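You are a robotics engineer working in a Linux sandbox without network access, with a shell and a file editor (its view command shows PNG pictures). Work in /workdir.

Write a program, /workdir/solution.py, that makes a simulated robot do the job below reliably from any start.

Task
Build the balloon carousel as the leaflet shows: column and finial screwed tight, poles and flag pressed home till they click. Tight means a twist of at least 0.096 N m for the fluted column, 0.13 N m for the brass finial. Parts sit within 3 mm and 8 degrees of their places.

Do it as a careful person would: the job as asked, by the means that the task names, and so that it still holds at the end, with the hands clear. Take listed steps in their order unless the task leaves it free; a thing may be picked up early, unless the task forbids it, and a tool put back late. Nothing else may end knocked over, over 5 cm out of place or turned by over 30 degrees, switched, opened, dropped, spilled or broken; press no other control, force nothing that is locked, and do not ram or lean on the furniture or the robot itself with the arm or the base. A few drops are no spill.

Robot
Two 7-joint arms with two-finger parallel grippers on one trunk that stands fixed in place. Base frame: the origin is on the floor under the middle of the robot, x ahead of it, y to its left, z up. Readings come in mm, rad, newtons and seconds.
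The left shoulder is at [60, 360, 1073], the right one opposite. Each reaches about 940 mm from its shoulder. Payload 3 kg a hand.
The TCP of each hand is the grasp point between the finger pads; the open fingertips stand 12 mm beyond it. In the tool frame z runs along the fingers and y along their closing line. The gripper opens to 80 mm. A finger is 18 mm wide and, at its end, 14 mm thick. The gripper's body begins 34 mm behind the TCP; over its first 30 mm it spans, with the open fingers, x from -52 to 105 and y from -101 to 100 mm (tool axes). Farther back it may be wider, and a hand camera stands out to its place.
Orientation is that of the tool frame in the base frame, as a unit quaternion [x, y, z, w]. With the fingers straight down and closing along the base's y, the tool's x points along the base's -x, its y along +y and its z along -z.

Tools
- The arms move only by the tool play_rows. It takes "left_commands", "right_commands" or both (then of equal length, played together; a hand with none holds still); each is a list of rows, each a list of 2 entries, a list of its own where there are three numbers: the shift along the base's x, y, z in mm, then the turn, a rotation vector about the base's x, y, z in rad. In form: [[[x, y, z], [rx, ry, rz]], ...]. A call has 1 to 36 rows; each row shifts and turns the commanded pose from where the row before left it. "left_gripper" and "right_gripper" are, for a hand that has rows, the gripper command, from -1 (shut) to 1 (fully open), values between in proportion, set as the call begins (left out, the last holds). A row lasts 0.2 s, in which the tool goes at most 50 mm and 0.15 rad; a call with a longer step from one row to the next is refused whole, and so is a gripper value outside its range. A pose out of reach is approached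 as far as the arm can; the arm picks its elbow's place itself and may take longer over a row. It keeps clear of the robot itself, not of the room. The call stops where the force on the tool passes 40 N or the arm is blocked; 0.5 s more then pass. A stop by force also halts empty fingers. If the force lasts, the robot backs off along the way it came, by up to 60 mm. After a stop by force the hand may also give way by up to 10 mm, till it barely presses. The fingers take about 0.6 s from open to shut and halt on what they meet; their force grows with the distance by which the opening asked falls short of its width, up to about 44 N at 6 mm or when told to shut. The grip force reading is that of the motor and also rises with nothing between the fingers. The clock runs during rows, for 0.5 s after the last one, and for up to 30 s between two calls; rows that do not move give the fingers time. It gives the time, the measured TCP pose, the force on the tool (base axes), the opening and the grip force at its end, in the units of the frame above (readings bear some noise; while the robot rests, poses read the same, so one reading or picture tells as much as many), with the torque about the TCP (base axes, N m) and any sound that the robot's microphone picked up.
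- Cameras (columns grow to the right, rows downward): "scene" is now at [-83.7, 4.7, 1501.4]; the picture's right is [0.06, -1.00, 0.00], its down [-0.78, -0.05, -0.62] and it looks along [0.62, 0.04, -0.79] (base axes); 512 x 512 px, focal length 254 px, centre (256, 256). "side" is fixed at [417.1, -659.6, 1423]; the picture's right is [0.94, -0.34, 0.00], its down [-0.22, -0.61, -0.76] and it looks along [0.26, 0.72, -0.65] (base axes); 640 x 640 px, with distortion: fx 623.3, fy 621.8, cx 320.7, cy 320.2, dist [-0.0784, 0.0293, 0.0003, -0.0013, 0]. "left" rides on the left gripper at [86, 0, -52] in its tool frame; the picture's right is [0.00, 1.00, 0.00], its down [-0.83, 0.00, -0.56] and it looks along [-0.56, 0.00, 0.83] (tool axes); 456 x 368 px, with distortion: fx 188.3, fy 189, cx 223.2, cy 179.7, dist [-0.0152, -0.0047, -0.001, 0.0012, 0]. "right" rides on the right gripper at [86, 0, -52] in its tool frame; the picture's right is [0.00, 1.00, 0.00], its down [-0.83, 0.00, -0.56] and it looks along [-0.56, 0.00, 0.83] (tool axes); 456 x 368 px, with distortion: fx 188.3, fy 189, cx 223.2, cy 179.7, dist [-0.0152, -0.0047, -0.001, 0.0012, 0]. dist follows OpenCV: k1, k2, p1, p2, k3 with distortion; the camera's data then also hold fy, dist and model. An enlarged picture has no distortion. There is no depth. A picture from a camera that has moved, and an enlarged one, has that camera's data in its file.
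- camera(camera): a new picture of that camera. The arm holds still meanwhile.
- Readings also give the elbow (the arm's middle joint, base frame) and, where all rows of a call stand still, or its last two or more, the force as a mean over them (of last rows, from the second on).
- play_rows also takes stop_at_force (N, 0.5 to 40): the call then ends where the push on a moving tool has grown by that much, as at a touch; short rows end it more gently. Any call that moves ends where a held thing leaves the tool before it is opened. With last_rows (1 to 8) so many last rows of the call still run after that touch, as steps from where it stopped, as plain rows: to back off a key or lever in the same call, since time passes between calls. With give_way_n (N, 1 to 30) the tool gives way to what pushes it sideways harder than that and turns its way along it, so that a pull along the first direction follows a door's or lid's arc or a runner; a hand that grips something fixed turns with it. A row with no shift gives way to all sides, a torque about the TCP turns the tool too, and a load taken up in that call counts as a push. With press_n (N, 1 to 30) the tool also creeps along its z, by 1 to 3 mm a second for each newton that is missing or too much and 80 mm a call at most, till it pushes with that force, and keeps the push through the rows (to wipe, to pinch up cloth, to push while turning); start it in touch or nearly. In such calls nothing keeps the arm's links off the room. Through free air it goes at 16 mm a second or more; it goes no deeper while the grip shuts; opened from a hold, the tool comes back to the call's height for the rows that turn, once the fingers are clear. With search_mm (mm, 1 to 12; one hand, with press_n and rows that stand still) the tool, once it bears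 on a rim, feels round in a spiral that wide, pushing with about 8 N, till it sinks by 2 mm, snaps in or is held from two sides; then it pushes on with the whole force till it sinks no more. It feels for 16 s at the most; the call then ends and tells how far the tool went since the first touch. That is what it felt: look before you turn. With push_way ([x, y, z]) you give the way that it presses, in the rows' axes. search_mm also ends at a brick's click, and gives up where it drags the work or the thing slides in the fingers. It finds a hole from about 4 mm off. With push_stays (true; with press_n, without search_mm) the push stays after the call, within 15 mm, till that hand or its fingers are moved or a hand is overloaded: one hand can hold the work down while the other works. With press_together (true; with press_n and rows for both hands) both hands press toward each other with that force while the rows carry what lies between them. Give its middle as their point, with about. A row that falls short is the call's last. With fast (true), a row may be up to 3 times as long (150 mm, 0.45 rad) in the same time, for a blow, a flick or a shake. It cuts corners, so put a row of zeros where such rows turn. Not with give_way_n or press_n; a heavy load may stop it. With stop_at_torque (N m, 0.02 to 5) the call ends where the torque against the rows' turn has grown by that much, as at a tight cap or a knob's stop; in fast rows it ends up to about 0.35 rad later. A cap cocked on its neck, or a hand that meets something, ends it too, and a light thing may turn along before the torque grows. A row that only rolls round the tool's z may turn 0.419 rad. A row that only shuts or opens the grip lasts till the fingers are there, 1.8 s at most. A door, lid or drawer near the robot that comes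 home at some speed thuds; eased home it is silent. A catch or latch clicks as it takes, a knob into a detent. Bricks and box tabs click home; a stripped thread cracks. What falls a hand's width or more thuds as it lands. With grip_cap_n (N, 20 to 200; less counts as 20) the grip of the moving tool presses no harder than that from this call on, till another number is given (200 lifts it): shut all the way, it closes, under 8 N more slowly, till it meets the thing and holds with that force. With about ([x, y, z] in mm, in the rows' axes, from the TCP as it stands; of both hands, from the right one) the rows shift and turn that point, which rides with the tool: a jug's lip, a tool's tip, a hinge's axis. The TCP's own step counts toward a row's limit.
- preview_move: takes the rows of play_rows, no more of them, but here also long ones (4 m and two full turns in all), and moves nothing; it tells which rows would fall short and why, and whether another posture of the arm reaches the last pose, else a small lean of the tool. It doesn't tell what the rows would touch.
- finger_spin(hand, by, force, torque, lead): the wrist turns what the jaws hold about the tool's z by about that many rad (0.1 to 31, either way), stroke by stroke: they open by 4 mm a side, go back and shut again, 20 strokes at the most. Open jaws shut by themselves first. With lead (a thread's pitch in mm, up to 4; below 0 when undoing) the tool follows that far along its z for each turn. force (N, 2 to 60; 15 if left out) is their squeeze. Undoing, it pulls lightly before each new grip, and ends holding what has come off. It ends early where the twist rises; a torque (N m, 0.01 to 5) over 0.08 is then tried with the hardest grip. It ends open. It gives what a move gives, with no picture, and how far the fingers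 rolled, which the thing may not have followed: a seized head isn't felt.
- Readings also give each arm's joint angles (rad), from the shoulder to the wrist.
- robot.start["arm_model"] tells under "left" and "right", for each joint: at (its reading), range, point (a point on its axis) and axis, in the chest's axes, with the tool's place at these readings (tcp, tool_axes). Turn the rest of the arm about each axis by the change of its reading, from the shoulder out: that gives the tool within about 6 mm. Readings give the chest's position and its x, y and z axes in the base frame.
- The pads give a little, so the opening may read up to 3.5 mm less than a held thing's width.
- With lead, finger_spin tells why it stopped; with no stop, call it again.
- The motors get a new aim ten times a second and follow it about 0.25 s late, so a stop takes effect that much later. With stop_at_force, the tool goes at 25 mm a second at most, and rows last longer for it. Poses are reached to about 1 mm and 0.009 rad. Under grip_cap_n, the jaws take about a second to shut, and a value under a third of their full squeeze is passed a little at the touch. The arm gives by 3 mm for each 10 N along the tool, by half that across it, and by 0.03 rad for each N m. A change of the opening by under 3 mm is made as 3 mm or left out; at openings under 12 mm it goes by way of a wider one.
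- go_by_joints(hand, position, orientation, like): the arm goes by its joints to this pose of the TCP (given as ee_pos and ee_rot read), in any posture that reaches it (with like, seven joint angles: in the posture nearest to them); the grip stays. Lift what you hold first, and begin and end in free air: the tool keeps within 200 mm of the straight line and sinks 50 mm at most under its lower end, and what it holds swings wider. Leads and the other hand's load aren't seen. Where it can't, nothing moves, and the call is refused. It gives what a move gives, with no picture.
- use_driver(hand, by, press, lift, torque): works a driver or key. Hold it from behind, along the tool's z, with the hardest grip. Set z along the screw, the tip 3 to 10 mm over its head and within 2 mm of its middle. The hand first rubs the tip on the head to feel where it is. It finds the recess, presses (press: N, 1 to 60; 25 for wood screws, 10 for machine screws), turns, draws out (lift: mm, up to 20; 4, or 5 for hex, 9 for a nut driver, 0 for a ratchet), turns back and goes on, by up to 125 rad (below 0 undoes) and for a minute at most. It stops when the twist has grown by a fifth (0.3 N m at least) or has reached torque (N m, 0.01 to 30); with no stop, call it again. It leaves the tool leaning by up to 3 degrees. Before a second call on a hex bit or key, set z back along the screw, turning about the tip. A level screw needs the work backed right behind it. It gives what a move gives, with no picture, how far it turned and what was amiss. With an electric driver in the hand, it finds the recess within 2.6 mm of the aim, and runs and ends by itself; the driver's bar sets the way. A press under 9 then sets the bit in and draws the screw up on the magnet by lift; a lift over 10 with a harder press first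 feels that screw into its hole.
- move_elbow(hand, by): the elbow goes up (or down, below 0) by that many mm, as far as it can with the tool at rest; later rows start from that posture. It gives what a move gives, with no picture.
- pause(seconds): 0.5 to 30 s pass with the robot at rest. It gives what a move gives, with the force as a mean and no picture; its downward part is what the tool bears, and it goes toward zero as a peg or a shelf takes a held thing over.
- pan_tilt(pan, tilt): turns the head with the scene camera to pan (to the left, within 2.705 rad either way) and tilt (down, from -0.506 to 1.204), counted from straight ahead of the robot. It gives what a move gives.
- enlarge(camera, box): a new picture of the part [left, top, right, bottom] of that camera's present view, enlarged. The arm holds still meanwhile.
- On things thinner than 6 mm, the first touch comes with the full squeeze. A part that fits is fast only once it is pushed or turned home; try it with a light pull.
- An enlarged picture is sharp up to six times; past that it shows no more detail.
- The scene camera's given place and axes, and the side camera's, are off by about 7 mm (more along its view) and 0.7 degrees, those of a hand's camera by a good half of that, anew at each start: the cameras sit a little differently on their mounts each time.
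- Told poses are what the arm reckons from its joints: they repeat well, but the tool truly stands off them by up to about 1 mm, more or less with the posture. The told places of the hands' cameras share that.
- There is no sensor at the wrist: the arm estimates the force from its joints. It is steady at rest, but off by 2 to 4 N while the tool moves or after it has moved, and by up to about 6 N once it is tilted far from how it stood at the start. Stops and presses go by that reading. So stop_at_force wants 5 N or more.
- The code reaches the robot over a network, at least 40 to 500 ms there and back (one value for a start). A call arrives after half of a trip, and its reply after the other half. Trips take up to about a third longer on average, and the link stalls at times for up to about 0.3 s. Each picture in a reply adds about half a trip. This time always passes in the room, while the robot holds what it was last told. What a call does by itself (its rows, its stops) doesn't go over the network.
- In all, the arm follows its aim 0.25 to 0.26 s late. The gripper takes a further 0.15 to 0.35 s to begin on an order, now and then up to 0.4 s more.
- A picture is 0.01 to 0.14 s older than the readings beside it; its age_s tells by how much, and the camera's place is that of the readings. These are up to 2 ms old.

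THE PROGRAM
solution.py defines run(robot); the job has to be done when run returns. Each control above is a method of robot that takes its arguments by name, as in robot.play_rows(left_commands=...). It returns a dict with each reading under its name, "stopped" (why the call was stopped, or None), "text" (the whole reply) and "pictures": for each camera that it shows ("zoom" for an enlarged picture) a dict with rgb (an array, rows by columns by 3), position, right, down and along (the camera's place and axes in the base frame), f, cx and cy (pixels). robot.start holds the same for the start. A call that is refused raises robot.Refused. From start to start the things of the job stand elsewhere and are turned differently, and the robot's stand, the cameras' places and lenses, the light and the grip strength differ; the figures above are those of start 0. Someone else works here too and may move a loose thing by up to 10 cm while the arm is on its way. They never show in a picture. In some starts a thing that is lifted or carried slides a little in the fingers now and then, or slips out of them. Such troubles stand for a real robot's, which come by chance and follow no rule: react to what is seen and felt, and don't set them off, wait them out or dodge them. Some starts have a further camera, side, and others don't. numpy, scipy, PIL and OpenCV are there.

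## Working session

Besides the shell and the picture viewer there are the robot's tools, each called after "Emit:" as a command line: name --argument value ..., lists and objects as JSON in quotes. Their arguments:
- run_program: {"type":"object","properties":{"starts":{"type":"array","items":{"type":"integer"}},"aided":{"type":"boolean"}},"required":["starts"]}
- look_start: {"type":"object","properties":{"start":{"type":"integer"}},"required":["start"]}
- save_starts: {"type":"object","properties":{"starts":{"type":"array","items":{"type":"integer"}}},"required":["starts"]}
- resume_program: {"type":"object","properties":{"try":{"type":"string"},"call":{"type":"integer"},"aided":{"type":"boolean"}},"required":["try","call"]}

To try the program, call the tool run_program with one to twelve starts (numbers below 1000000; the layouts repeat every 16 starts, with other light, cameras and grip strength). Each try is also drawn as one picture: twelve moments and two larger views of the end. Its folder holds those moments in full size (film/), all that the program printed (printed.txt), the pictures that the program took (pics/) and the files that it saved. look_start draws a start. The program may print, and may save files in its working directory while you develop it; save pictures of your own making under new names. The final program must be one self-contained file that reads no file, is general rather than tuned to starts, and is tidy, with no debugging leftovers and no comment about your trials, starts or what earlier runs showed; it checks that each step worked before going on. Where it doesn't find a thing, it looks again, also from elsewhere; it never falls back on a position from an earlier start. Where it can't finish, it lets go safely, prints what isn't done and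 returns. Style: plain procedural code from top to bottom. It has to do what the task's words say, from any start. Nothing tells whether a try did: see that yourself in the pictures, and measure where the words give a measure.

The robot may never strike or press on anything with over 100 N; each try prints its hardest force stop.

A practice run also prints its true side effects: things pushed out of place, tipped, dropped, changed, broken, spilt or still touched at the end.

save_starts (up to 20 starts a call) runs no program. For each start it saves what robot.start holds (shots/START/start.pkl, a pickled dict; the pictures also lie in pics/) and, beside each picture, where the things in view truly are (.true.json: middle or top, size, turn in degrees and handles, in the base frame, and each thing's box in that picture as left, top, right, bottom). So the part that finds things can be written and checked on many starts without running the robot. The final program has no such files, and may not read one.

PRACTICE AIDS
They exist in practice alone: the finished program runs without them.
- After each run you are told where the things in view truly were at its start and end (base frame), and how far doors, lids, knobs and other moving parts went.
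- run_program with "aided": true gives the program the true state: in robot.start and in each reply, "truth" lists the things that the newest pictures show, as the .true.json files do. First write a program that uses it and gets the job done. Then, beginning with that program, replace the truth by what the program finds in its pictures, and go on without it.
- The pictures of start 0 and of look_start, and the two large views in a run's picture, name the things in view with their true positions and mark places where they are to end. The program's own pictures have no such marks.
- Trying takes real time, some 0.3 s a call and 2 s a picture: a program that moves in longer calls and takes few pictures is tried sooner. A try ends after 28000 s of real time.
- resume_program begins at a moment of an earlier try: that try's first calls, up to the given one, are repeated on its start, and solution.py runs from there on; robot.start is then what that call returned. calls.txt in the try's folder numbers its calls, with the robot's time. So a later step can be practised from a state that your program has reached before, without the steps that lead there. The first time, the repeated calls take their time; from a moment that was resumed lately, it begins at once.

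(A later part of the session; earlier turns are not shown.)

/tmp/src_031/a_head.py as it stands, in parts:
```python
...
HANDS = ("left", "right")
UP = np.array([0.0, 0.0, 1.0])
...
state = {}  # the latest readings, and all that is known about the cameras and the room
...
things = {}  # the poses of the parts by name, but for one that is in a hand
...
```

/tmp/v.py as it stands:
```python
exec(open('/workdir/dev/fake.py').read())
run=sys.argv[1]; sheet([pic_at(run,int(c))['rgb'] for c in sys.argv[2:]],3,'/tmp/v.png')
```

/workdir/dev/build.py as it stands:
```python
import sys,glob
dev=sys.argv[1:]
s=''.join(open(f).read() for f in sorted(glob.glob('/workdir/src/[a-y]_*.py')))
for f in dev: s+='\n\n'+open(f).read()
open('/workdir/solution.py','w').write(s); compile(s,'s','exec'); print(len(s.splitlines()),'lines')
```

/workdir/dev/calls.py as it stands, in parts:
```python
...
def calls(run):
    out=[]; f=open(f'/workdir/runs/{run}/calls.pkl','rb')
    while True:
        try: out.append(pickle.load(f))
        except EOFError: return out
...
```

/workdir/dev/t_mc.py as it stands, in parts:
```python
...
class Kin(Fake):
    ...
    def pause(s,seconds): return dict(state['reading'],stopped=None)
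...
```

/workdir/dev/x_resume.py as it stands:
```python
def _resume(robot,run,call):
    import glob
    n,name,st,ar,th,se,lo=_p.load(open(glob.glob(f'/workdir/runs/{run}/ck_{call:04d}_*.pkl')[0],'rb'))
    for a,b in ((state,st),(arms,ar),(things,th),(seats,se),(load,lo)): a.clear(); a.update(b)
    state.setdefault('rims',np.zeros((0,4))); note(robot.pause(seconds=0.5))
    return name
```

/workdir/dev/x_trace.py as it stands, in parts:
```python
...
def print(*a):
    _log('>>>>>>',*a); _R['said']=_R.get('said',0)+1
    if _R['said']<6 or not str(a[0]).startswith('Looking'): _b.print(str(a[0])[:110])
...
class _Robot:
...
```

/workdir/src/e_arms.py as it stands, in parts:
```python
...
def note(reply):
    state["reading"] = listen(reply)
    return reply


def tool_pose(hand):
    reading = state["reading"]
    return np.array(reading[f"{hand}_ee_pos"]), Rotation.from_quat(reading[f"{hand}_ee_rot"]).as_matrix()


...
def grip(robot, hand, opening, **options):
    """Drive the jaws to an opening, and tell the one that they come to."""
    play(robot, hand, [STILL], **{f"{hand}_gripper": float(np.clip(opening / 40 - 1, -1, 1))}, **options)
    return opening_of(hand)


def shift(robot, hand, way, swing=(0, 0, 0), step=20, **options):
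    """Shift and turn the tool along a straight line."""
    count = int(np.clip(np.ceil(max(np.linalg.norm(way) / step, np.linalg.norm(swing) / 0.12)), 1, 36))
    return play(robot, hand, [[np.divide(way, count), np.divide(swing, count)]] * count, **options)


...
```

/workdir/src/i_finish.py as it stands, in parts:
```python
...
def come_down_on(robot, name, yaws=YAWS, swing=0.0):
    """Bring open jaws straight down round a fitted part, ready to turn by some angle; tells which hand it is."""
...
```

```bash
cd /workdir; cat > /tmp/x_palm.py <<'E'
def run(robot):
    robot=_Robot(robot)
    _resume(robot,'032_start81',153)
    hand=come_down_on(robot,'column',swing=-1.0)
    _b.print('level',state['table'],'col',things['column'][0],'tcp',tool_pose(hand)[0])
    for i in range(8):
        r=shift(robot,hand,-1.0*UP)
        r=note(robot.pause(seconds=0.6))
        _b.print(i,r[hand+'_ee_pos'],r[hand+'_force'])
        if r[hand+'_force'][2]>9: break
    shift(robot,hand,np.r_[0,0,things['column'][0][2]+105.5-tool_pose(hand)[0][2]])
    for s in range(4):
        w=grip(robot,hand,0,grip_cap_n=200); a=state['reading']
        b=shift(robot,hand,np.zeros(3),-0.08*UP)
        grip(robot,hand,32); c=state['reading']
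        _b.print(w,a[hand+'_ee_pos'],a[hand+'_force'],a[hand+'_ft_torque'][2],b[hand+'_ft_torque'][2],c[hand+'_ft_torque'][2])
    _b.print(c.get('truth'))
E
python3 dev/build.py dev/x_trace.py dev/x_resume.py /tmp/x_palm.py; python3 dev/calls.py 032_start84 312 324;  python3 dev/calls.py 032_start84 355 364
```

```text
2342 lines
312 go_by r  {} -> [691.8, -126.7, 942.5] F [0.3, 3.7, 0.3] Tz 0.12 op 43.8 
313 go_by r  {} -> [551.2, -265.3, 912.8] F [0.9, 2.2, 0.2] Tz -0.13 op 43.8 
314 play_ r 4x [   0.    -0.3 -110.1] [-0.    0.01  0.  ] {} -> [551.5, -266.5, 802.5] F [0.0, 1.1, -0.5] Tz -0.09 op 43.8 
315 enlarge right pick_up
316 play_ r 1x [-0.3 -0.4  1.1] [ 0. -0. -0.] {} -> [551.3, -266.5, 803.7] F [-0.1, 1.5, -0.1] Tz -0.14 op 43.8 
317 play_ r 1x [-0.1 -0.4 -0.1] [0. 0. 0.] {} -> [551.2, -266.5, 803.6] F [-0.1, 1.5, -0.2] Tz -0.15 op 43.8 
318 play_ r 1x [ 0.  -0.4  0. ] [0. 0. 0.] {} -> [551.4, -267.6, 803.8] F [0.8, 1.4, 0.3] Tz -0.07 op 43.8 
319 play_ r 1x [-0.2  0.7 -0.2] [0. 0. 0.] {} -> [550.2, -266.4, 803.8] F [0.4, 1.5, 0.3] Tz 0.01 op 43.8 
320 play_ r 21x [  0.    0.  -48.2] [0. 0. 0.] {'stop_at_force': 7} -> [551.1, -266.3, 768.2] F [-0.9, 2.8, 0.1] Tz -0.05 op 43.8 stopped in row 16 (right hand): the force on the tool changed by as mu
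321 play_ r 6x [  0.    0.  -12.6] [0. 0. 0.] {'stop_at_force': 8} -> [551.2, -266.2, 767.9] F [-0.3, 1.9, 1.5] Tz -0.18 op 43.8 stopped in row 3 (right hand): the force on the tool changed by as muc
322 pause r  {'seconds': 1} -> [551.3, -266.2, 768.0] F [0.3, 2.0, 0.5] Tz -0.17 op 43.8 
323 play_ r 1x [0. 0. 0.] [0. 0. 0.] {'right_gripper': 0.42} -> [551.4, -266.3, 768.2] F [-0.6, -0.1, 0.8] Tz -0.24 op 56.8 
324 play_ r 5x [ 0.  0. 45.] [0. 0. 0.] {} -> [550.5, -266.9, 812.7] F [0.4, 2.3, -0.3] Tz 0.07 op 56.8 
355 go_by r  {} -> [472.3, -319.0, 1059.6] F [-0.2, 1.8, 1.6] Tz 0.0 op 44.0 
356 go_by r  {} -> [551.5, -265.6, 911.6] F [1.2, 0.2, 0.6] Tz 0.0 op 44.0 
357 play_ r 4x [   0.2   -0.2 -109.9] [ 0. -0.  0.] {} -> [551.4, -265.7, 801.9] F [0.8, 2.0, 0.9] Tz 0.01 op 44.0 
358 enlarge right pick_up
359 play_ r 1x [-1.1  0.4  1. ] [-0.    0.01 -0.  ] {} -> [550.5, -265.3, 802.8] F [-0.1, 1.9, 0.2] Tz -0.03 op 44.0 
360 play_ r 21x [  0.    0.  -47.9] [0. 0. 0.] {'stop_at_force': 7} -> [551.1, -266.0, 768.2] F [0.4, 0.6, 1.3] Tz 0.14 op 44.0 stopped in row 16 (right hand): the force on the tool changed by as mu
361 play_ r 6x [  0.    0.  -13.3] [0. 0. 0.] {'stop_at_force': 8} -> [551.3, -265.9, 768.2] F [0.0, 0.9, 2.0] Tz 0.11 op 44.0 stopped in row 3 (right hand): the force on the tool changed by as muc
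362 pause r  {'seconds': 1} -> [551.2, -265.9, 768.3] F [0.5, 0.7, 1.6] Tz 0.11 op 44.0 
363 play_ r 1x [0. 0. 0.] [0. 0. 0.] {'right_gripper': 0.43} -> [550.2, -265.9, 768.4] F [1.7, 0.6, 1.1] Tz 0.13 op 57.2 
364 play_ r 5x [ 0.  0. 45.] [0. 0. 0.] {} -> [550.6, -265.7, 812.9] F [0.4, 2.1, 0.5] Tz -0.05 op 57.2 
```

Emit:
resume_program --try "032_start81" --call 153 --aided true

```text
start 81: the program ran to its end; ended at 383 s after 45 calls; force stops 1, the hardest at 40 N; side effects: none; picture: runs/033_start81/film.png
truly, at the start (base frame, mm): carousel base middle [808.0, 82.0, 747.0], turned -2.0 degrees; little balloon middle [863.0, -84.0, 745.0], turned -3.0 degrees; little balloon middle [537.0, -3.0, 745.0], turned 125.0 degrees; little balloon middle [636.0, -94.0, 745.0], turned -64.0 degrees; little balloon middle [837.0, -305.0, 745.0], turned 149.0 degrees; striped canopy middle [687.0, 260.0, 739.0], turned 2.0 degrees; fluted column middle [800.0, 215.0, 803.0], turned -90.0 degrees; brass pole middle [620.0, -163.0, 788.0], turned -90.0 degrees; brass pole middle [680.0, -162.0, 788.0], turned -90.0 degrees; brass pole middle [740.0, -162.0, 788.0], turned -90.0 degrees; brass pole middle [800.0, -162.0, 788.0], turned -90.0 degrees; brass finial middle [689.0, 103.0, 734.0], turned -54.0 degrees; little flag middle [849.0, 270.0, 726.0], turned -120.0 degrees; carousel parts board middle [710.0, -194.0, 738.0], turned -90.0 degrees; hat band middle [795.0, -430.0, 726.0], turned -90.0 degrees; carousel leaflet middle [997.0, 36.0, 853.0], turned -90.0 degrees
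truly, at the end (base frame, mm): carousel base middle [668.0, 2.0, 747.0], turned -7.0 degrees; little balloon middle [863.0, -84.0, 745.0], turned -3.0 degrees; little balloon middle [537.0, -3.0, 745.0], turned 125.0 degrees; little balloon middle [636.0, -94.0, 745.0], turned -64.0 degrees; little balloon middle [837.0, -305.0, 745.0], turned 149.0 degrees; striped canopy middle [687.0, 260.0, 739.0], turned 2.0 degrees; fluted column middle [668.0, 2.0, 832.0], turned -107.0 degrees; brass pole middle [620.0, -163.0, 788.0], turned -90.0 degrees; brass pole middle [680.0, -162.0, 788.0], turned -90.0 degrees; brass pole middle [740.0, -162.0, 788.0], turned -90.0 degrees; brass pole middle [800.0, -162.0, 788.0], turned -90.0 degrees; brass finial middle [687.0, 104.0, 734.0], turned -62.0 degrees; little flag middle [849.0, 270.0, 726.0], turned -120.0 degrees; carousel parts board middle [710.0, -194.0, 738.0], turned -90.0 degrees; carousel leaflet middle [997.0, 36.0, 853.0], turned -90.0 degrees; peg board middle [800.0, 270.0, 732.0], turned -90.0 degrees
, -1.5, 1.6] 0.2 0.17 0.02
22.4 [667.5, 4.6, 869.7] [0.4, -1.0, 1.3] 0.0 0.23 -0.06
22.1 [667.7, 4.1, 869.8] [0.5, -1.0, 0.6] 0.05 0.18 -0.05
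22.1 [667.9, 4.5, 869.8] [0.2, -0.2, 1.2] -0.04 0.3 -0.04
[{'name': 'carousel base', 'centre': [668.0, 2.0, 747.0], 'size': [136.0, 136.0, 54.0], 'yaw': -7.0, 'tilt': 0, 'foot_top_z': [720.0, 774.0]}, {'name': 'little balloon', 'centre': [863.0, -84.0, 745.0], 'size': [31.0, 31.0, 50.0], 'yaw': -3.0, 'tilt': 0, 'foot_top_z': [720.0, 770.0]}, {'name': 'little balloon', 'centre': [537.0, -3.0, 745.0], 'size': [31.0, 31.0, 50.0], 'yaw': 125.0, 'tilt': 0, 'foot_top_z': [720.0, 770.0]}, {'name': 'little balloon', 'centre': [636.0, -94.0, 745.0], 'size': [31.0, 31.0, 50.0], 'yaw': -64.0, 'tilt': 0, 'foot_top_z': [720.0, 770.0]}, {'name': 'little balloon', 'centre': [837.0, -305.0, 745.0], 'size': [31.0, 31.0, 50.0], 'yaw': 149.0, 'tilt': 0, 'foot_top_z': [720.0, 770.0]}, {'name': 'striped canopy', 'centre': [687.0, 260.0, 739.0], 'size': [120.0, 120.0, 38.0], 'yaw': 2.0, 'tilt': 0, 'foot_top_z': [720.0, 758.0]}, {'name': 'fluted column', 'centre': [668.0, 2.0, 832.0], 'size': [24.0, 24.0, 139.0], 'yaw': -107.0, 'tilt': 0, 'foot_top_z': [762.0, 901.0]}, {'name': 'brass pole', 'centre': [620.0, -163.0, 788.0], 'size': [13.0, 13.0, 122.0], 'yaw': -90.0, 'tilt': 0, 'foot_top_z': [727.0, 849.0]}, {'name': 'brass pole', 'centre': [680.0, -162.0, 788.0], 'size': [13.0, 13.0, 122.0], 'yaw': -90.0, 'tilt': 0, 'foot_top_z': [727.0, 849.0]}, {'name': 'brass pole', 'centre': [740.0, -162.0, 788.0], 'size': [13.0, 13.0, 122.0], 'yaw': -90.0, 'tilt': 0, 'foot_top_z': [727.0, 849.0]}, {'name': 'brass pole', 'centre': [800.0, -162.0, 788.0], 'size': [13.0, 13.0, 122.0], 'yaw': -90.0, 'tilt': 0, 'foot_top_z': [727.0, 849.0]}, {'name': 'brass finial', 'centre': [687.0, 104.0, 734.0], 'size': [25.0, 25.0, 29.0], 'yaw': -62.0, 'tilt': 0, 'foot_top_z': [720.0, 749.0]}, {'name': 'little flag', 'centre':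 [849.0, 270.0, 726.0], 'size': [27.0, 14.0, 36.0], 'yaw': -120.0, 'tilt': 102, 'foot_top_z': [713.0, 740.0]}, {'name': 'carousel parts board', 'centre': [710.0, -194.0, 738.0], 'size': [120.0, 230.0, 36.0], 'yaw': -90.0, 'tilt': 0, 'foot_top_z': [720.0, 756.0]}, {'name': 'carousel leaflet', 'centre': [997.0, 36.0, 853.0], 'size': [420.0, 193.0, 265.0], 'yaw': -90.0, 'tilt': 0, 'foot_top_z': [720.0, 985.0]}, {'name': 'peg board', 'centre': [800.0, 270.0, 732.0], 'size': [170.0, 60.0, 25.0], 'yaw': -90.0, 'tilt': 0, 'foot_top_z': [720.0, 745.0]}]
```

```bash
cd /workdir; cut -c1-200 runs/033_start81/printed.txt | head -20; python3 /tmp/v.py 032_start84 315 358; grep -n -E "balloon yellow" runs/032_start84/trace.txt | cut -c1-200
```

```text
level 722.2439325213667 col [667.62   3.76 765.57] tcp [668.1   4.9 873.4]
0 [667.9, 4.8, 872.4] [0.2, -1.2, 1.8]
1 [667.9, 4.6, 871.5] [0.1, -1.2, 2.2]
2 [668.0, 4.5, 870.6] [0.1, -1.2, 2.1]
3 [667.7, 4.7, 869.5] [-0.1, -1.4, 1.5]
4 [667.8, 4.6, 868.4] [0.3, -1.4, 1.7]
5 [667.9, 4.6, 867.7] [0.0, -1.4, 1.9]
6 [667.9, 4.6, 866.6] [0.0, -1.4, 1.8]
7 [668.0, 4.6, 866.5] [0.3, -1.4, 4.4]
22.4 [667.4, 4.5, 869.7] [-1.1, -1.5, 1.6] 0.2 0.17 0.02
22.4 [667.5, 4.6, 869.7] [0.4, -1.0, 1.3] 0.0 0.23 -0.06
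22.1 [667.7, 4.1, 869.8] [0.5, -1.0, 0.6] 0.05 0.18 -0.05
22.1 [667.9, 4.5, 869.8] [0.2, -0.2, 1.2] -0.04 0.3 -0.04
[{'name': 'carousel base', 'centre': [668.0, 2.0, 747.0], 'size': [136.0, 136.0, 54.0], 'yaw': -7.0, 'tilt': 0, 'foot_top_z': [720.0, 774.0]}, {'name': 'little balloon', 'centre': [863.0, -84.0, 745.0
7:    63   53  search [16] balloon yellow arr(351855, 3)  -> (<[ 551.2 -265.6  719.7] h-43 t0.0>,0.63) 
21:      balloon yellow <[ 551.2 -265.6  719.7] h-43 t0.0>
238:   518  315   locate [1] balloon yellow  -> 1.59 <[ 551.2 -266.9  720.6] h-43 t0.0>
240:   527  321  pick_up balloon yellow {..}  -> ! {}
241:   527  321 fit_part balloon yellow  -> ! 
242:>>>>>> Looking again: the fingers met something over the balloon yellow.
247:   554  351  search [16] balloon yellow arr(351855, 3)  -> (<[ 551.7 -265.7  718.7] h104 t0.0>,0.64) 
261:      balloon yellow <[ 551.7 -265.7  718.7] h104 t0.0>
266:   580  358   locate [1] balloon yellow  -> 1.89 <[ 550.3 -265.3  719.9] h104 t0.0>
268:   586  361  pick_up balloon yellow {..}  -> ! {}
269:   586  361 fit_part balloon yellow  -> ! 
270:>>>>>> Looking again: the fingers met something over the balloon yellow.
275:   614  392  search [16] balloon yellow arr(351855, 3)  -> (<[ 551.7 -265.3  719.9] h-105 t0.0>,0.69) 
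289:      balloon yellow <[ 551.7 -265.3  719.9] h-105 t0.0>
294:   641  399   locate [1] balloon yellow  -> 1.99 <[ 549.8 -265.   720.6] h-105 t0.0>
296:   651  405  pick_up balloon yellow {..}  -> True right w 29.5 slant 0 <[ 0.  -0.  34.7] h-120 t180.0>
307:   668  418  put_on balloon yellow  -> None 
312:   668  420   gauge right balloon yellow  -> False 
317:   671  423   gauge right balloon yellow  -> True 
318:   671  423  inspect right balloon yellow  -> None <[46.   0.  61.4] h134 t0.0>
319:   671  423 fit_part balloon yellow  -> None 
```

View /tmp/v.png

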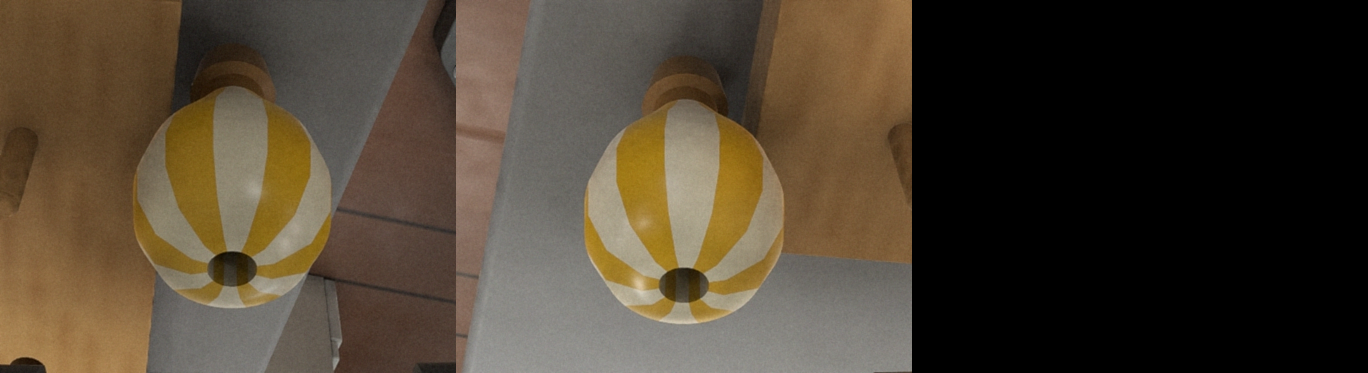

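```bash
cd /workdir; cat > /tmp/tt2.py <<'E'
import sys,glob,os,pickle,re,numpy as np
sys.path.insert(0,'/workdir/dev')
from calls import calls
for d in sorted(glob.glob('/workdir/runs/0*')):
    run=os.path.basename(d)
    if not os.path.exists(d+'/calls.pkl') or int(run[:3])<27: continue
    cs=calls(run)
    seq=[c for c in cs if 'tighten' in c['stack'] and 'out' in c]
    groups=[]
    for c in seq:
        if groups and c['n']==groups[-1][-1]['n']+1: groups[-1].append(c)
        else: groups.append([c])
    s=run
    for g in groups:
        h='left' if 'left_commands' in g[0]['args'] else 'right'
        T=np.array([c['out'][h+'_ft_torque'][2] for c in g]).reshape(-1,3)
        s+=f"  | {h[0]} z{g[0]['out'][h+'_ee_pos'][2]:.1f} op{g[0]['out'][h+'_opening']} "+' '.join('%.2f'%x for x in T[:,1]-T[:,2])
    print(s)
E
python3 /tmp/tt2.py; python3 /tmp/v.py 032_start85 561 602; grep -n -E "flag" runs/032_start85/trace.txt | cut -c1-200
```

```text
027_start60  | l z869.8 op22.2 -0.01 0.26  | l z908.4 op23.7 0.28
027_start61  | l z869.1 op22.4 0.14 0.13 0.17  | l z905.5 op24.1 0.24
027_start62  | l z873.0 op22.3 0.13 0.33  | l z873.2 op22.6 0.08 0.16  | l z871.4 op22.3 0.36  | l z874.4 op22.3 0.04 0.15 -0.14 -0.01  | l z910.8 op23.9 0.14 0.26
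027_start63  | l z870.9 op22.0 0.12 0.24  | l z906.5 op24.0 0.16 0.13 0.20 0.39
027_start64  | l z869.8 op22.3 0.32
027_start65  | l z870.1 op22.3 0.08 0.12 0.20  | l z907.5 op23.5 0.12 0.19 0.24
027_start66  | l z868.9 op22.0 0.17  | l z905.2 op24.1 0.11 0.22
027_start67  | l z869.4 op22.1 0.02 0.15 0.21  | l z905.9 op24.1 0.10 0.16 0.29
028_start68  | l z868.6 op22.0 0.16 0.22  | l z904.5 op23.9 0.01 0.21 0.25
028_start69  | l z869.9 op22.4 0.20  | l z908.0 op24.1 0.03 0.23
028_start70  | l z870.3 op22.4 0.29  | l z908.1 op24.4 0.15 0.14 0.06 0.15 0.18 0.27
028_start71  | l z870.3 op22.1 0.19  | l z906.4 op23.8 0.20 0.15 0.19 0.41
028_start72  | l z869.7 op22.1 0.14 0.29  | l z905.8 op23.8 0.23
028_start73  | l z869.5 op22.4 0.07 0.23  | l z905.8 op24.5 0.06 0.09 0.14 0.26
028_start74  | l z869.9 op22.2 0.05 0.24  | l z908.6 op23.4 0.18 0.20 0.30
028_start75  | l z868.9 op22.4 0.24  | l z905.3 op24.5 0.07 0.09 0.16 0.03 0.23
028_start80  | l z869.9 op22.2 0.10 0.28  | r z907.1 op23.8 0.23
028_start83  | l z870.1 op22.4 0.22  | l z907.7 op24.1 0.13 0.16 0.16 0.27
029_start1
029_start11
029_start6
030_start75
031_start75
032_start76  | l z869.6 op22.3 0.36  | l z908.3 op24.1 0.09 0.24
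032_start77  | l z870.5 op22.3 0.31  | l z907.5 op24.1 0.11 0.29
032_start78  | l z870.2 op22.4 0.17  | l z907.4 op23.6 0.13 0.27
032_start79  | l z869.1 op22.3 0.11 0.24  | l z906.2 op23.5 0.16 0.19 0.27
032_start81  | l z876.7 op5.0 -0.11 0.03 0.09 -0.09 -0.02 0.26  | l z908.5 op24.1 0.11 0.23
032_start82  | l z869.1 op22.2 0.01 0.17  | l z907.6 op24.1 0.07 0.18 0.21
032_start84  | l z870.5 op22.2 0.04 0.22  | l z906.8 op23.8 0.13 0.20 0.25
032_start85  | l z871.8 op22.6 0.21  | l z908.2 op23.7 0.11 0.11 0.12 0.16 0.20
032_start86  | l z868.7 op22.1 0.30
032_start87  | l z870.4 op22.0 0.18  | l z906.6 op23.6 0.18 0.25
032_start88  | l z869.9 op22.4 0.12 0.19  | l z906.8 op23.8 0.21 0.27
032_start91  | l z869.6 op22.2 -0.03 0.18  | l z906.8 op24.5 0.09 0.02 0.02 0.17 0.32
033_start81
16:    61   52  search [16] flag arr(353045, 3)  -> (<[869.9 270.8 722.2] h138 t22.4>,0.41) 
18:   107   63  search [20] flag arr(353045, 3)  -> (<[865.  270.1 729.4] h82 t101.1>,0.56) 
29:      flag <[865.  270.1 729.4] h82 t101.1>
264:   688  393  search [16] flag arr(353045, 3)  -> (<[864.7 269.6 729.8] h81 t102.6>,0.58) 
279:      flag <[864.7 269.6 729.8] h81 t102.6>
375:  1135  558   locate [2] flag  -> 1.38 <[864.7 270.2 729.6] h82 t100.1>
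376:  1135  558  look_closely flag  -> None 
377:  1135  558  pick_up flag {..}  -> False {}
378:  1140  561     search [1] flag arr(9261, 3)  -> (<[867.  265.2 727.4] h-54 t87.8>,0.36) 
379:  1140  561    locate [1] flag  -> ! <[864.7 270.2 729.6] h82 t100.1>
380:  1140  561   pick_up flag {..} [-0.8 -0.4  0.   0.4  0.8]  -> ! {}
381:  1140  561  shift_aside flag  -> ! 
382:  1140  561 fit_part flag  -> ! 
383:>>>>>> Looking again: the flag is not where it was.
387:  1177  594  search [16] flag arr(353045, 3)  -> (<[864.5 269.4 730.7] h80 t104.2>,0.57) 
401:      flag <[864.5 269.4 730.7] h80 t104.2>
403:  1189  599   locate [2] flag  -> 1.75 <[864.7 270.2 729.6] h82 t100.0>
404:  1189  599  look_closely flag  -> None 
405:  1189  599  pick_up flag {..}  -> False {}
406:  1193  602     search [1] flag arr(9261, 3)  -> (<[870.2 267.8 728.2] h-57 t92.2>,0.36) 
407:  1193  602    locate [1] flag  -> ! <[864.7 270.2 729.6] h82 t100.0>
408:  1193  602   pick_up flag {..} [-0.8 -0.4  0.   0.4  0.8]  -> ! {}
409:  1193  602  shift_aside flag  -> ! 
410:  1193  602 fit_part flag  -> ! 
411:>>>>>> Looking again: the flag is not where it was.
416:  1229  635  search [16] flag arr(353045, 3)  -> (<[864.7 269.7 730.6] h81 t103.7>,0.58) 
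430:      flag <[864.7 269.7 730.6] h81 t103.7>
432:  1241  640   locate [2] flag  -> 1.31 <[864.4 270.4 729.4] h81 t100.2>
433:  1241  640  look_closely flag  -> None 
434:  1241  640  pick_up flag {..}  -> False {}
435:  1245  643     search [1] flag arr(9261, 3)  -> (<[870.5 267.8 728.3] h-59 t93.1>,0.36) 
436:  1245  643    locate [1] flag  -> 20.60 <[870.5 267.8 728.3] h-59 t93.1>
437:  1245  643   pick_up flag {..} [-0.8 -0.4  0.   0.4  0.8]  -> False {}
438:  1245  643  shift_aside flag  -> False 
440:  1269  655  push_out flag  -> True 
441:  1276  659    search [2] flag arr(9261, 3)  -> (<[860.  320.9 728. ] h59 t90.5>,0.70) 
442:  1276  659   locate [2] flag  -> 19.21 <[860.  320.9 728. ] h59 t90.5>
443:  1276  659  look_closely flag  -> None 
444:  1276  659  pick_up flag {..}  -> False {}
445:  1282  662    locate [1] flag  -> 0.40 <[860.1 321.2 727.6] h58 t89.6>
447:  1293  670   pick_up flag {..} [-0.8 -0.4  0.   0.4  0.8]  -> True left w 12.6 slant -101 <[12.9 -0.   3.7] h87 t79.0>
451:  1307  676  shift_aside flag  -> True 
452:  1314  680   locate [2] flag  -> 1.32 <[699.4 201.9 727.8] h-92 t90.4>
453:  1314  680  look_closely flag  -> None 
454:  1329  688   locate [1] flag  -> 3.49 <[698.6 203.7 725.8] h-92 t91.8>
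456:  1339  694  pick_up flag {..}  -> True right w 12.6 slant -46 <[ 1.4 -0.  16. ] h99 t134.1>
467:  1359  710  put_on flag  -> None 
471:  1359  712    fit [1] flag <[700.5 -21.8 913.9] h168 t0.0> [1] [6] pivot=0 -> (<[700.5 -21.5 913.7] h163 t0.7>,0.85) 
472:  1359  712   gauge right flag  -> True 
473:  1359  712  inspect right flag  -> None <[  0.    0.  194.4] h29 t0.0>
477:  1365  718    fit [1] flag <[700.4 -22.5 913.8] h163 t0.0> [1] [6] pivot=0 -> (<[700.3 -22.4 913.7] h160 t0.7>,0.74) 
478:  1365  718   gauge right flag  -> True 
479:  1365  719    fit [1] flag <[700.5 -22.3 913.7] h160 t0.0> [1] [6] reaches=(1.50,1,0.60,0.40) -> (<[700.5 -22.3 913.6] h164 t0.0>,0.69) 
480:  1365  719   look_at_tip right flag  -> [700.47 -22.34 949.61] 
482:  1378  728  come_down_on flag [2.85 5.99] -1.60  -> right 
486:  1385  734    fit [1] flag <[701.1 -22.5 913.8] h68 t0.0> [1] [6] pivot=0 -> (<[701.1 -22.4 913.6] h74 t0.4>,0.76) 
487:  1385  734   gauge right flag  -> True 
488:  1385  734  inspect right flag  -> None <[  0.    0.  195.1] h-60 t0.0>
492:  1389  739    fit [1] flag <[700.9 -22.5 914.2] h74 t0.0> [1] [6] pivot=0 -> (<[701.  -22.4 913.8] h68 t0.3>,0.76) 
493:  1389  739   gauge right flag  -> True 
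494:  1389  740    fit [1] flag <[701.  -22.3 913.8] h68 t0.0> [1] [6] reaches=(1.50,1,0.60,0.40) -> (<[701.  -22.5 913.7] h70 t0.0>,0.70) 
495:  1389  740   look_at_tip right flag  -> [700.97 -22.49 949.72] 
497:  1397  743  come_down_on flag [1.28 4.43] -1.30  -> right 
501:  1404  749    fit [1] flag <[700.9 -22.4 913.4] h-1 t0.0> [1] [6] pivot=0 -> (<[701.  -22.5 913.4] h-2 t0.5>,0.72) 
502:  1404  749   gauge right flag  -> True 
503:  1404  749  inspect right flag  -> None <[  0.    0.  194.8] h-136 t0.0>
507:  1411  754    fit [1] flag <[700.2 -22.  913. ] h-2 t0.0> [1] [6] pivot=0 -> (<[700.1 -22.  912.9] h6 t0.4>,0.62) 
508:  1411  754   gauge right flag  -> True 
509:  1411  755    fit [1] flag <[700.1 -22.  912.9] h6 t0.0> [1] [6] reaches=(1.50,1,0.60,0.40) -> (<[700.2 -22.  912.9] h6 t0.0>,0.60) 
510:  1411  755   look_at_tip right flag  -> [700.21 -22.03 948.89] 
512:  1424  764  come_down_on flag [-0.04  3.1 ] 0.02  -> right 
518:  1434  772    fit [1] flag <[700.  -21.8 912.4] h-1 t0.0> [1] [6] pivot=0 -> (<[699.9 -22.  912.3] h-2 t1.1>,0.59) 
519:  1434  772   gauge right flag  -> True 
520:  1434  772  inspect right flag  -> None <[  0.    0.  193.6] h-135 t0.0>
521:  1434  772 fit_part flag  -> None 
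```

View /tmp/v.png

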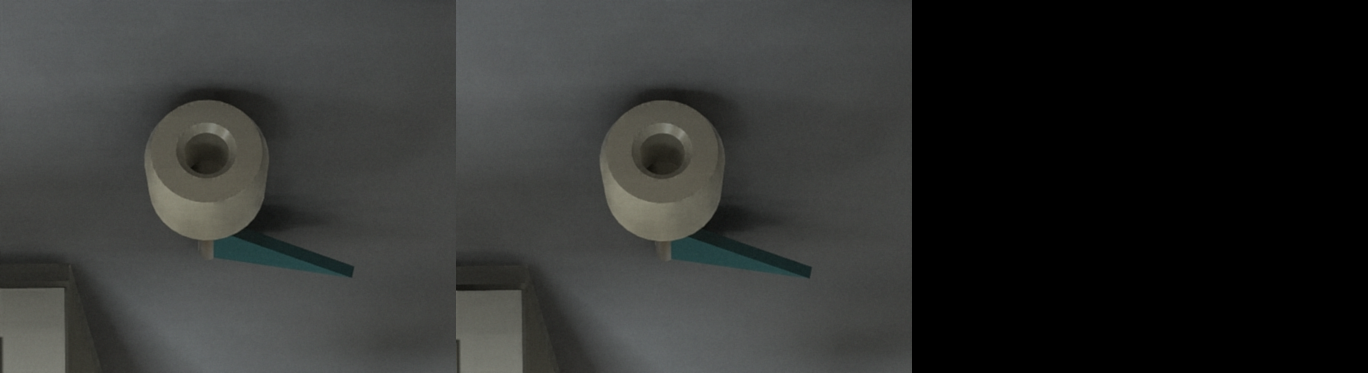

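```bash
cd /workdir; cat dev/fake.py | head -60; cat /tmp/h.py; python3 - <<'E'
import sys
sys.path.insert(0,'/workdir/dev')
from calls import calls
for run in ('032_start78','032_start87','032_start85','032_start82'):
    seq=[c['n'] for c in calls(run) if 'tighten' in c['stack']]
    print(run,[n for n in seq if n-1 not in seq])
E
cat > /tmp/x_tw.py <<'E'
def run(robot):
    note(robot.pause(seconds=0.5))
    hand=min(HANDS,key=lambda h:tool_pose(h)[0][2])
    part='brass finial' if tool_pose(hand)[0][2]>890 else 'fluted column'
    def yaws():
        t={x['name']:x for x in robot.camera(camera=hand)['truth']}
        t.update({x['name']:x for x in robot.camera(camera='scene')['truth']})
        return [t.get(n,{}).get('yaw') for n in ('carousel base','fluted column','brass finial')]
    print(part,yaws())
    for s in range(12):
        w=grip(robot,hand,0,grip_cap_n=200)
        b=shift(robot,hand,np.zeros(3),-0.16*UP*(1 if s<8 else 1))
        grip(robot,hand,32.6); c=state['reading']
        print(s,w,'%.2f'%(b[hand+'_ft_torque'][2]-c[hand+'_ft_torque'][2]),yaws(),re.findall('heard.*',b['text']+c['text']))
E
python3 dev/build.py /tmp/x_tw.py
```

```text
exec(open('/workdir/dev/vt.py').read())
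# a kinematic stand-in for the robot, to check plans without the simulator
class Fake:
    def __init__(s,start): s.start=start; s.r=dict(start); s.n=0; s.say=True
    def set(s,h,q):
        p,R=arm_chain(h,q[None])[0]; s.r=dict(s.r); s.r[h+'_joint angles']=q; s.r[h+'_ee_pos']=p[0]; s.r[h+'_ee_rot']=Rotation.from_matrix(R[0]).as_quat(); return s.r
    def go_by_joints(s,hand,position,orientation,like):
        if s.say: print('  gbj',hand,np.round(position),np.round(like,2))
        return s.set(hand,np.array(like))
    def play_rows(s,**k):
        h='left' if 'left_commands' in k else 'right'; rows=np.array(k[h+'_commands']); q=joints_of(h)[None]; p,R=tool_pose(h)
        for d,w in rows: p=p+d; R=turn(w)@R; q=solve_joints(h,(p[None],R[None]),q)[0]
        if s.say and rows.any(): print('  rows',h,len(rows),p.round())
        if h+'_gripper' in k: s.r=dict(s.r); s.r[h+'_opening']=40*(k[h+'_gripper']+1)
        return s.set(h,q[0])
def load_cal(s):
    cal=pickle.load(open('/tmp/cal.pkl','rb')); D=cal_log(s); r=Fake(dict(D['start'],pictures=None)); begin(r); state['white']={}
    for h in HANDS: b,state['offset'][h],state['white'][h]=cal[s,h]
    things['base']=((cal[s,'left'][0][0]+b[0])/2,b[1]); state['table']=things['base'][0][2]
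    return r,D['V'],D['C'],truths(s)
def load_ck(run,call):
    f=glob.glob(f'/workdir/runs/{run}/ck_{call:04d}_*.pkl')[0]
    n,name,st,ar,th,se,lo=pickle.load(open(f,'rb'))
    for a,b in ((state,st),(arms,ar),(things,th),(seats,se),(load,lo)): a.clear(); a.update(b)
    state.setdefault('rims',np.zeros((0,4)))
    return Fake(state['reading']),name
def pic(run,n):
    import json
    f=sorted(glob.glob(f'/workdir/runs/{run}/pics/*_zoom.png'),key=lambda s:int(s.split('/')[-1].split('_')[0]))[n]; d=json.load(open(f[:-3]+'json')); d['rgb']=cv2.imread(f)[...,::-1].copy(); return d
def pic_at(run,call):
    """the zoom picture taken by a call"""
    L=[l.split() for l in open(f'/workdir/runs/{run}/calls.txt')]
    k=[int(l[0]) for l in L if l[-1]=='enlarge'].index(call)
    return pic(run,k)
from calls import calls
def view_at(run,n):
    """the view taken by a call, with the opening of that time"""
    C=[c for c in calls(run) if 'out' in c and c['n']<=n]; h=C[-1]['args']['camera']
    op=[c['out'][h+'_opening'] for c in C if h+'_opening' in c['out']]
    return make_view(h,pic_at(run,n),op[-1] if op else 80.)
exec(open('/workdir/dev/fake.py').read())
def sh(p): return f"{p[0].round(1)} z{p[1][:,2].round(2)} t{np.degrees(tilt(p[1])):.1f}"
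run='032_start86'; ims=[]
load_ck(run,377); name=load['name']; p0=load['pose']
for n in (382,386):
    v=view_at(run,n)
    for sw in (False,True):
        t=time.time(); p,s=fit_load(v,sw); print(n,sw,sh(p),round(s,2),round(time.time()-t,1)); ims.append(draw(v,[('balloon',p,name)],1))
v=view_at(run,371); things[name]=load['origin']; print(sh(things[name])); ims.append(draw(v,[('balloon',things[name],name)],1))
mark_sight([v],name); p,s=settle_pose([v],name,things[name]); print(sh(p),s); ims.append(draw(v,[('balloon',p,name)],1))
sheet(ims,3,'/tmp/v.png')
032_start78 [96, 430]
032_start87 [101, 407]
032_start85 [144, 535]
032_start82 [105, 423]
2246 lines
```

Emit:
resume_program --try "032_start78" --call 95 --aided true

```text
start 78: the program ran to its end; ended at 269 s after 63 calls; force stops 0; side effects: none; picture: runs/034_start78/film.png
truly, at the start (base frame, mm): carousel base middle [660.0, 58.0, 747.0], turned -24.0 degrees; little balloon middle [571.0, -63.0, 745.0], turned 177.0 degrees; little balloon middle [554.0, -225.0, 745.0], turned -167.0 degrees; little balloon middle [653.0, -246.0, 745.0], turned -143.0 degrees; little balloon middle [828.0, 118.0, 745.0], turned 43.0 degrees; striped canopy middle [654.0, 367.0, 739.0], turned -57.0 degrees; fluted column middle [822.0, 273.0, 803.0], turned -89.0 degrees; brass pole middle [647.0, -122.0, 788.0], turned -88.0 degrees; brass pole middle [707.0, -119.0, 788.0], turned -88.0 degrees; brass pole middle [767.0, -116.0, 788.0], turned -88.0 degrees; brass pole middle [826.0, -114.0, 788.0], turned -88.0 degrees; brass finial middle [831.0, 426.0, 734.0], turned -57.0 degrees; little flag middle [625.0, 191.0, 725.0], turned -159.0 degrees; carousel parts board middle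 [738.0, -150.0, 738.0], turned -88.0 degrees
truly, at the end (base frame, mm): carousel base middle [661.0, 60.0, 747.0], turned -51.0 degrees; little balloon middle [571.0, -63.0, 745.0], turned 177.0 degrees; little balloon middle [554.0, -225.0, 745.0], turned -167.0 degrees; little balloon middle [653.0, -246.0, 745.0], turned -143.0 degrees; little balloon middle [828.0, 118.0, 745.0], turned 43.0 degrees; striped canopy middle [654.0, 367.0, 739.0], turned -57.0 degrees; fluted column middle [661.0, 60.0, 832.0], turned -136.0 degrees; brass pole middle [647.0, -122.0, 788.0], turned -88.0 degrees; brass pole middle [707.0, -119.0, 788.0], turned -88.0 degrees; brass pole middle [767.0, -116.0, 788.0], turned -88.0 degrees; brass pole middle [826.0, -114.0, 788.0], turned -88.0 degrees; brass finial middle [831.0, 426.0, 734.0], turned -57.0 degrees; little flag middle [625.0, 191.0, 725.0], turned -159.0 degrees; carousel parts board middle [738.0, -150.0, 738.0], turned -88.0 degrees; carousel leaflet middle [974.0, 50.0, 853.0], turned -91.0 degrees; peg board middle [822.0, 328.0, 732.0], turned -89.0 degrees
fluted column [-24.0, -93.0, -57.0]
0 22.4 0.12 [-24.0, -101.0, -57.0] []
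1 22.0 0.18 [-24.0, -109.0, -57.0] []
2 22.0 0.35 [-27.0, -113.0, -57.0] []
3 22.4 0.29 [-34.0, -120.0, -57.0] []
4 22.4 0.23 [-37.0, -122.0, -57.0] []
5 22.4 0.14 [-37.0, -122.0, -57.0] []
6 22.4 0.32 [-37.0, -122.0, -57.0] []
7 22.0 0.30 [-43.0, -128.0, -57.0] []
8 22.4 0.10 [-47.0, -133.0, -57.0] []
9 22.4 0.18 [-48.0, -133.0, -57.0] []
10 22.4 -0.01 [-48.0, -133.0, -57.0] []
11 22.4 0.32 [-51.0, -136.0, -57.0] []
```

Emit:
resume_program --try "032_start82" --call 104 --aided true

```text
start 82: the program ran to its end; ended at 294 s after 63 calls; force stops 0; side effects: none; picture: runs/035_start82/film.png
truly, at the start (base frame, mm): carousel base middle [678.0, 9.0, 747.0], turned 118.0 degrees; little balloon middle [815.0, -121.0, 745.0], turned 113.0 degrees; little balloon middle [536.0, -207.0, 745.0], turned 134.0 degrees; little balloon middle [679.0, -248.0, 763.0], turned 145.0 degrees; little balloon middle [844.0, -50.0, 745.0], turned 89.0 degrees; striped canopy middle [656.0, 197.0, 739.0], turned 65.0 degrees; fluted column middle [824.0, 231.0, 803.0], turned -83.0 degrees; brass pole middle [623.0, -196.0, 788.0], turned -90.0 degrees; brass pole middle [683.0, -196.0, 788.0], turned -90.0 degrees; brass pole middle [743.0, -196.0, 788.0], turned -90.0 degrees; brass pole middle [803.0, -197.0, 788.0], turned -90.0 degrees; brass finial middle [793.0, 425.0, 734.0], turned 109.0 degrees; little flag middle [717.0, 398.0, 726.0], turned -82.0 degrees; carousel parts board middle [712.0, -228.0, 738.0], turned -90.0 degrees; hat band middle [795.0, -430.0, 726.0], turned -90.0 degrees; peg board middle [817.0, 286.0, 732.0], turned -83.0 degrees
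truly, at the end (base frame, mm): carousel base middle [674.0, 7.0, 747.0], turned 92.0 degrees; little balloon middle [815.0, -121.0, 745.0], turned 113.0 degrees; little balloon middle [536.0, -207.0, 745.0], turned 134.0 degrees; little balloon middle [679.0, -248.0, 763.0], turned 145.0 degrees; little balloon middle [844.0, -50.0, 745.0], turned 89.0 degrees; striped canopy middle [656.0, 197.0, 739.0], turned 65.0 degrees; fluted column middle [674.0, 7.0, 832.0], turned -135.0 degrees; brass pole middle [623.0, -196.0, 788.0], turned -90.0 degrees; brass pole middle [683.0, -196.0, 788.0], turned -90.0 degrees; brass pole middle [743.0, -196.0, 788.0], turned -90.0 degrees; brass pole middle [803.0, -197.0, 788.0], turned -90.0 degrees; brass finial middle [793.0, 425.0, 734.0], turned 109.0 degrees; little flag middle [717.0, 398.0, 726.0], turned -82.0 degrees; carousel parts board middle [712.0, -228.0, 738.0], turned -90.0 degrees; carousel leaflet middle [1002.0, 29.0, 853.0], turned -90.0 degrees; peg board middle [817.0, 286.0, 732.0], turned -83.0 degrees
fluted column [118.0, -93.0, 109.0]
0 22.2 0.04 [118.0, -101.0, 109.0] []
1 22.2 0.16 [118.0, -108.0, 109.0] []
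2 22.2 0.29 [114.0, -113.0, 109.0] []
3 22.6 0.24 [112.0, -114.0, 109.0] []
4 22.6 0.07 [112.0, -114.0, 109.0] []
5 22.6 0.12 [112.0, -115.0, 109.0] []
6 22.2 0.28 [106.0, -120.0, 109.0] []
7 22.2 0.11 [100.0, -126.0, 109.0] []
8 22.2 0.23 [99.0, -128.0, 109.0] []
9 22.6 0.09 [99.0, -128.0, 109.0] []
10 22.2 0.11 [97.0, -129.0, 109.0] []
11 22.2 0.26 [92.0, -135.0, 109.0] []
```

Emit:
resume_program --try "032_start85" --call 534 --aided true

```text
start 85: the program ran to its end; ended at 1156 s after 63 calls; force stops 0; side effects: none; picture: runs/036_start85/film.png
truly, at the start (base frame, mm): carousel base middle [720.0, -30.0, 747.0], turned -89.0 degrees; little balloon middle [622.0, -320.0, 745.0], turned -166.0 degrees; little balloon middle [544.0, -144.0, 745.0], turned 177.0 degrees; little balloon middle [544.0, -261.0, 745.0], turned 129.0 degrees; little balloon middle [854.0, -220.0, 732.0], turned -86.0 degrees; striped canopy middle [658.0, 207.0, 739.0], turned 14.0 degrees; fluted column middle [801.0, 221.0, 803.0], turned -85.0 degrees; brass pole middle [623.0, -170.0, 788.0], turned -91.0 degrees; brass pole middle [683.0, -171.0, 788.0], turned -91.0 degrees; brass pole middle [743.0, -172.0, 788.0], turned -91.0 degrees; brass pole middle [803.0, -173.0, 788.0], turned -91.0 degrees; brass finial middle [805.0, 156.0, 734.0], turned -117.0 degrees; little flag middle [883.0, 276.0, 726.0], turned 82.0 degrees; carousel parts board middle [713.0, -204.0, 738.0], turned -91.0 degrees; peg board middle [796.0, 276.0, 732.0], turned -85.0 degrees; straw hat brim middle [650.0, -480.0, 729.0], turned -78.0 degrees
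truly, at the end (base frame, mm): carousel base middle [701.0, -23.0, 747.0], turned -92.0 degrees; little balloon middle [668.0, -54.0, 805.0], turned -137.0 degrees; little balloon middle [669.0, 10.0, 805.0], turned 92.0 degrees; little balloon middle [733.0, -56.0, 805.0], turned -61.0 degrees; little balloon middle [735.0, 9.0, 805.0], turned 171.0 degrees; striped canopy middle [701.0, -23.0, 873.0], turned -2.0 degrees; fluted column middle [701.0, -23.0, 832.0], turned -107.0 degrees; brass pole middle [668.0, -54.0, 812.0], turned 21.0 degrees; brass pole middle [735.0, 9.0, 812.0], turned -81.0 degrees; brass pole middle [733.0, -56.0, 812.0], turned -130.0 degrees; brass pole middle [670.0, 11.0, 812.0], turned 40.0 degrees; brass finial middle [701.0, -23.0, 906.0], turned -150.0 degrees; little flag middle [883.0, 276.0, 726.0], turned 82.0 degrees; carousel parts board middle [712.0, -204.0, 738.0], turned -91.0 degrees; carousel leaflet middle [983.0, 32.0, 853.0], turned -94.0 degrees; peg board middle [797.0, 276.0, 732.0], turned -84.0 degrees
brass finial [-91.0, -104.0, -128.0]
0 23.7 0.07 [-91.0, -107.0, -137.0] []
1 23.7 0.20 [-91.0, -107.0, -146.0] []
2 23.7 0.17 [-91.0, -107.0, -146.0] []
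3 24.1 0.15 [-91.0, -107.0, -146.0] []
4 24.4 0.13 [-91.0, -107.0, -146.0] []
5 24.4 0.04 [-91.0, -107.0, -146.0] []
6 24.1 0.09 [-92.0, -107.0, -146.0] []
7 23.7 0.26 [-92.0, -107.0, -147.0] []
8 23.7 0.11 [-92.0, -107.0, -149.0] []
9 24.4 0.12 [-92.0, -107.0, -150.0] []
10 24.4 0.05 [-92.0, -107.0, -150.0] []
11 24.1 0.11 [-92.0, -107.0, -150.0] []
```

Emit:
resume_program --try "032_start82" --call 422 --aided true

```text
start 82: the program ran to its end; ended at 902 s after 63 calls; force stops 0; side effects: none; picture: runs/037_start82/film.png
truly, at the start (base frame, mm): carousel base middle [678.0, 9.0, 747.0], turned 118.0 degrees; little balloon middle [815.0, -121.0, 745.0], turned 113.0 degrees; little balloon middle [536.0, -207.0, 745.0], turned 134.0 degrees; little balloon middle [679.0, -248.0, 763.0], turned 145.0 degrees; little balloon middle [844.0, -50.0, 745.0], turned 89.0 degrees; striped canopy middle [656.0, 197.0, 739.0], turned 65.0 degrees; fluted column middle [824.0, 231.0, 803.0], turned -83.0 degrees; brass pole middle [623.0, -196.0, 788.0], turned -90.0 degrees; brass pole middle [683.0, -196.0, 788.0], turned -90.0 degrees; brass pole middle [743.0, -196.0, 788.0], turned -90.0 degrees; brass pole middle [803.0, -197.0, 788.0], turned -90.0 degrees; brass finial middle [793.0, 425.0, 734.0], turned 109.0 degrees; little flag middle [717.0, 398.0, 726.0], turned -82.0 degrees; carousel parts board middle [712.0, -228.0, 738.0], turned -90.0 degrees; hat band middle [795.0, -430.0, 726.0], turned -90.0 degrees; peg board middle [817.0, 286.0, 732.0], turned -83.0 degrees
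truly, at the end (base frame, mm): carousel base middle [677.0, 8.0, 747.0], turned 116.0 degrees; little balloon middle [633.0, 23.0, 805.0], turned 117.0 degrees; little balloon middle [691.0, 52.0, 805.0], turned -106.0 degrees; little balloon middle [662.0, -35.0, 805.0], turned 62.0 degrees; little balloon middle [721.0, -7.0, 805.0], turned 153.0 degrees; striped canopy middle [677.0, 9.0, 873.0], turned 26.0 degrees; fluted column middle [677.0, 8.0, 832.0], turned -111.0 degrees; brass pole middle [633.0, 23.0, 812.0], turned -102.0 degrees; brass pole middle [720.0, -7.0, 812.0], turned -127.0 degrees; brass pole middle [692.0, 52.0, 812.0], turned -48.0 degrees; brass pole middle [662.0, -35.0, 812.0], turned 95.0 degrees; brass finial middle [677.0, 8.0, 906.0], turned 29.0 degrees; little flag middle [717.0, 398.0, 726.0], turned -82.0 degrees; carousel parts board middle [713.0, -228.0, 738.0], turned -90.0 degrees; carousel leaflet middle [1002.0, 29.0, 853.0], turned -90.0 degrees; peg board middle [817.0, 286.0, 732.0], turned -83.0 degrees
brass finial [118.0, -108.0, 61.0]
0 24.1 0.10 [118.0, -108.0, 53.0] []
1 23.7 0.14 [118.0, -108.0, 49.0] []
2 23.7 0.10 [118.0, -108.0, 46.0] []
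3 23.3 0.26 [118.0, -108.0, 39.0] []
4 23.7 0.33 [118.0, -108.0, 34.0] []
5 23.7 0.28 [118.0, -108.0, 33.0] []
6 24.4 0.13 [118.0, -108.0, 33.0] []
7 24.4 -0.06 [118.0, -108.0, 33.0] []
8 23.7 0.24 [118.0, -109.0, 32.0] []
9 23.3 0.22 [116.0, -110.0, 30.0] []
10 23.7 0.30 [116.0, -111.0, 30.0] []
11 24.1 0.10 [116.0, -111.0, 29.0] []
```

```bash
cd /workdir; grep -l -i crack runs/*/trace.txt runs/*/printed.txt 2>/dev/null; cat > /tmp/x_tw.py <<'E'
def run(robot):
    note(robot.pause(seconds=0.5))
    hand=min(HANDS,key=lambda h:tool_pose(h)[0][2])
    part='brass finial' if tool_pose(hand)[0][2]>890 else 'fluted column'
    def yaws():
        t={x['name']:x for x in robot.camera(camera=hand)['truth']}
        t.update({x['name']:x for x in robot.camera(camera='scene')['truth']})
        return [t.get(n,{}).get('yaw') for n in ('carousel base','fluted column','brass finial')]
    print(part,yaws())
    shift(robot,hand,-2*UP)
    home=tool_pose(hand)[0]
    for s in range(12):
        w=grip(robot,hand,0,grip_cap_n=200)
        if s>2: shift(robot,hand,-3*UP)
        b=shift(robot,hand,np.zeros(3),-0.22*UP)
        grip(robot,hand,32.6); c=state['reading']
        print(s,w,'%.2f'%(b[hand+'_ft_torque'][2]-c[hand+'_ft_torque'][2]),b[hand+'_force'][2],yaws(),re.findall('heard.*',b['text']+c['text']),b['stopped'])
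        shift(robot,hand,home-tool_pose(hand)[0],(0.2*6 if s==5 else 0)*UP)
E
python3 dev/build.py /tmp/x_tw.py
```

```text
2250 lines
```

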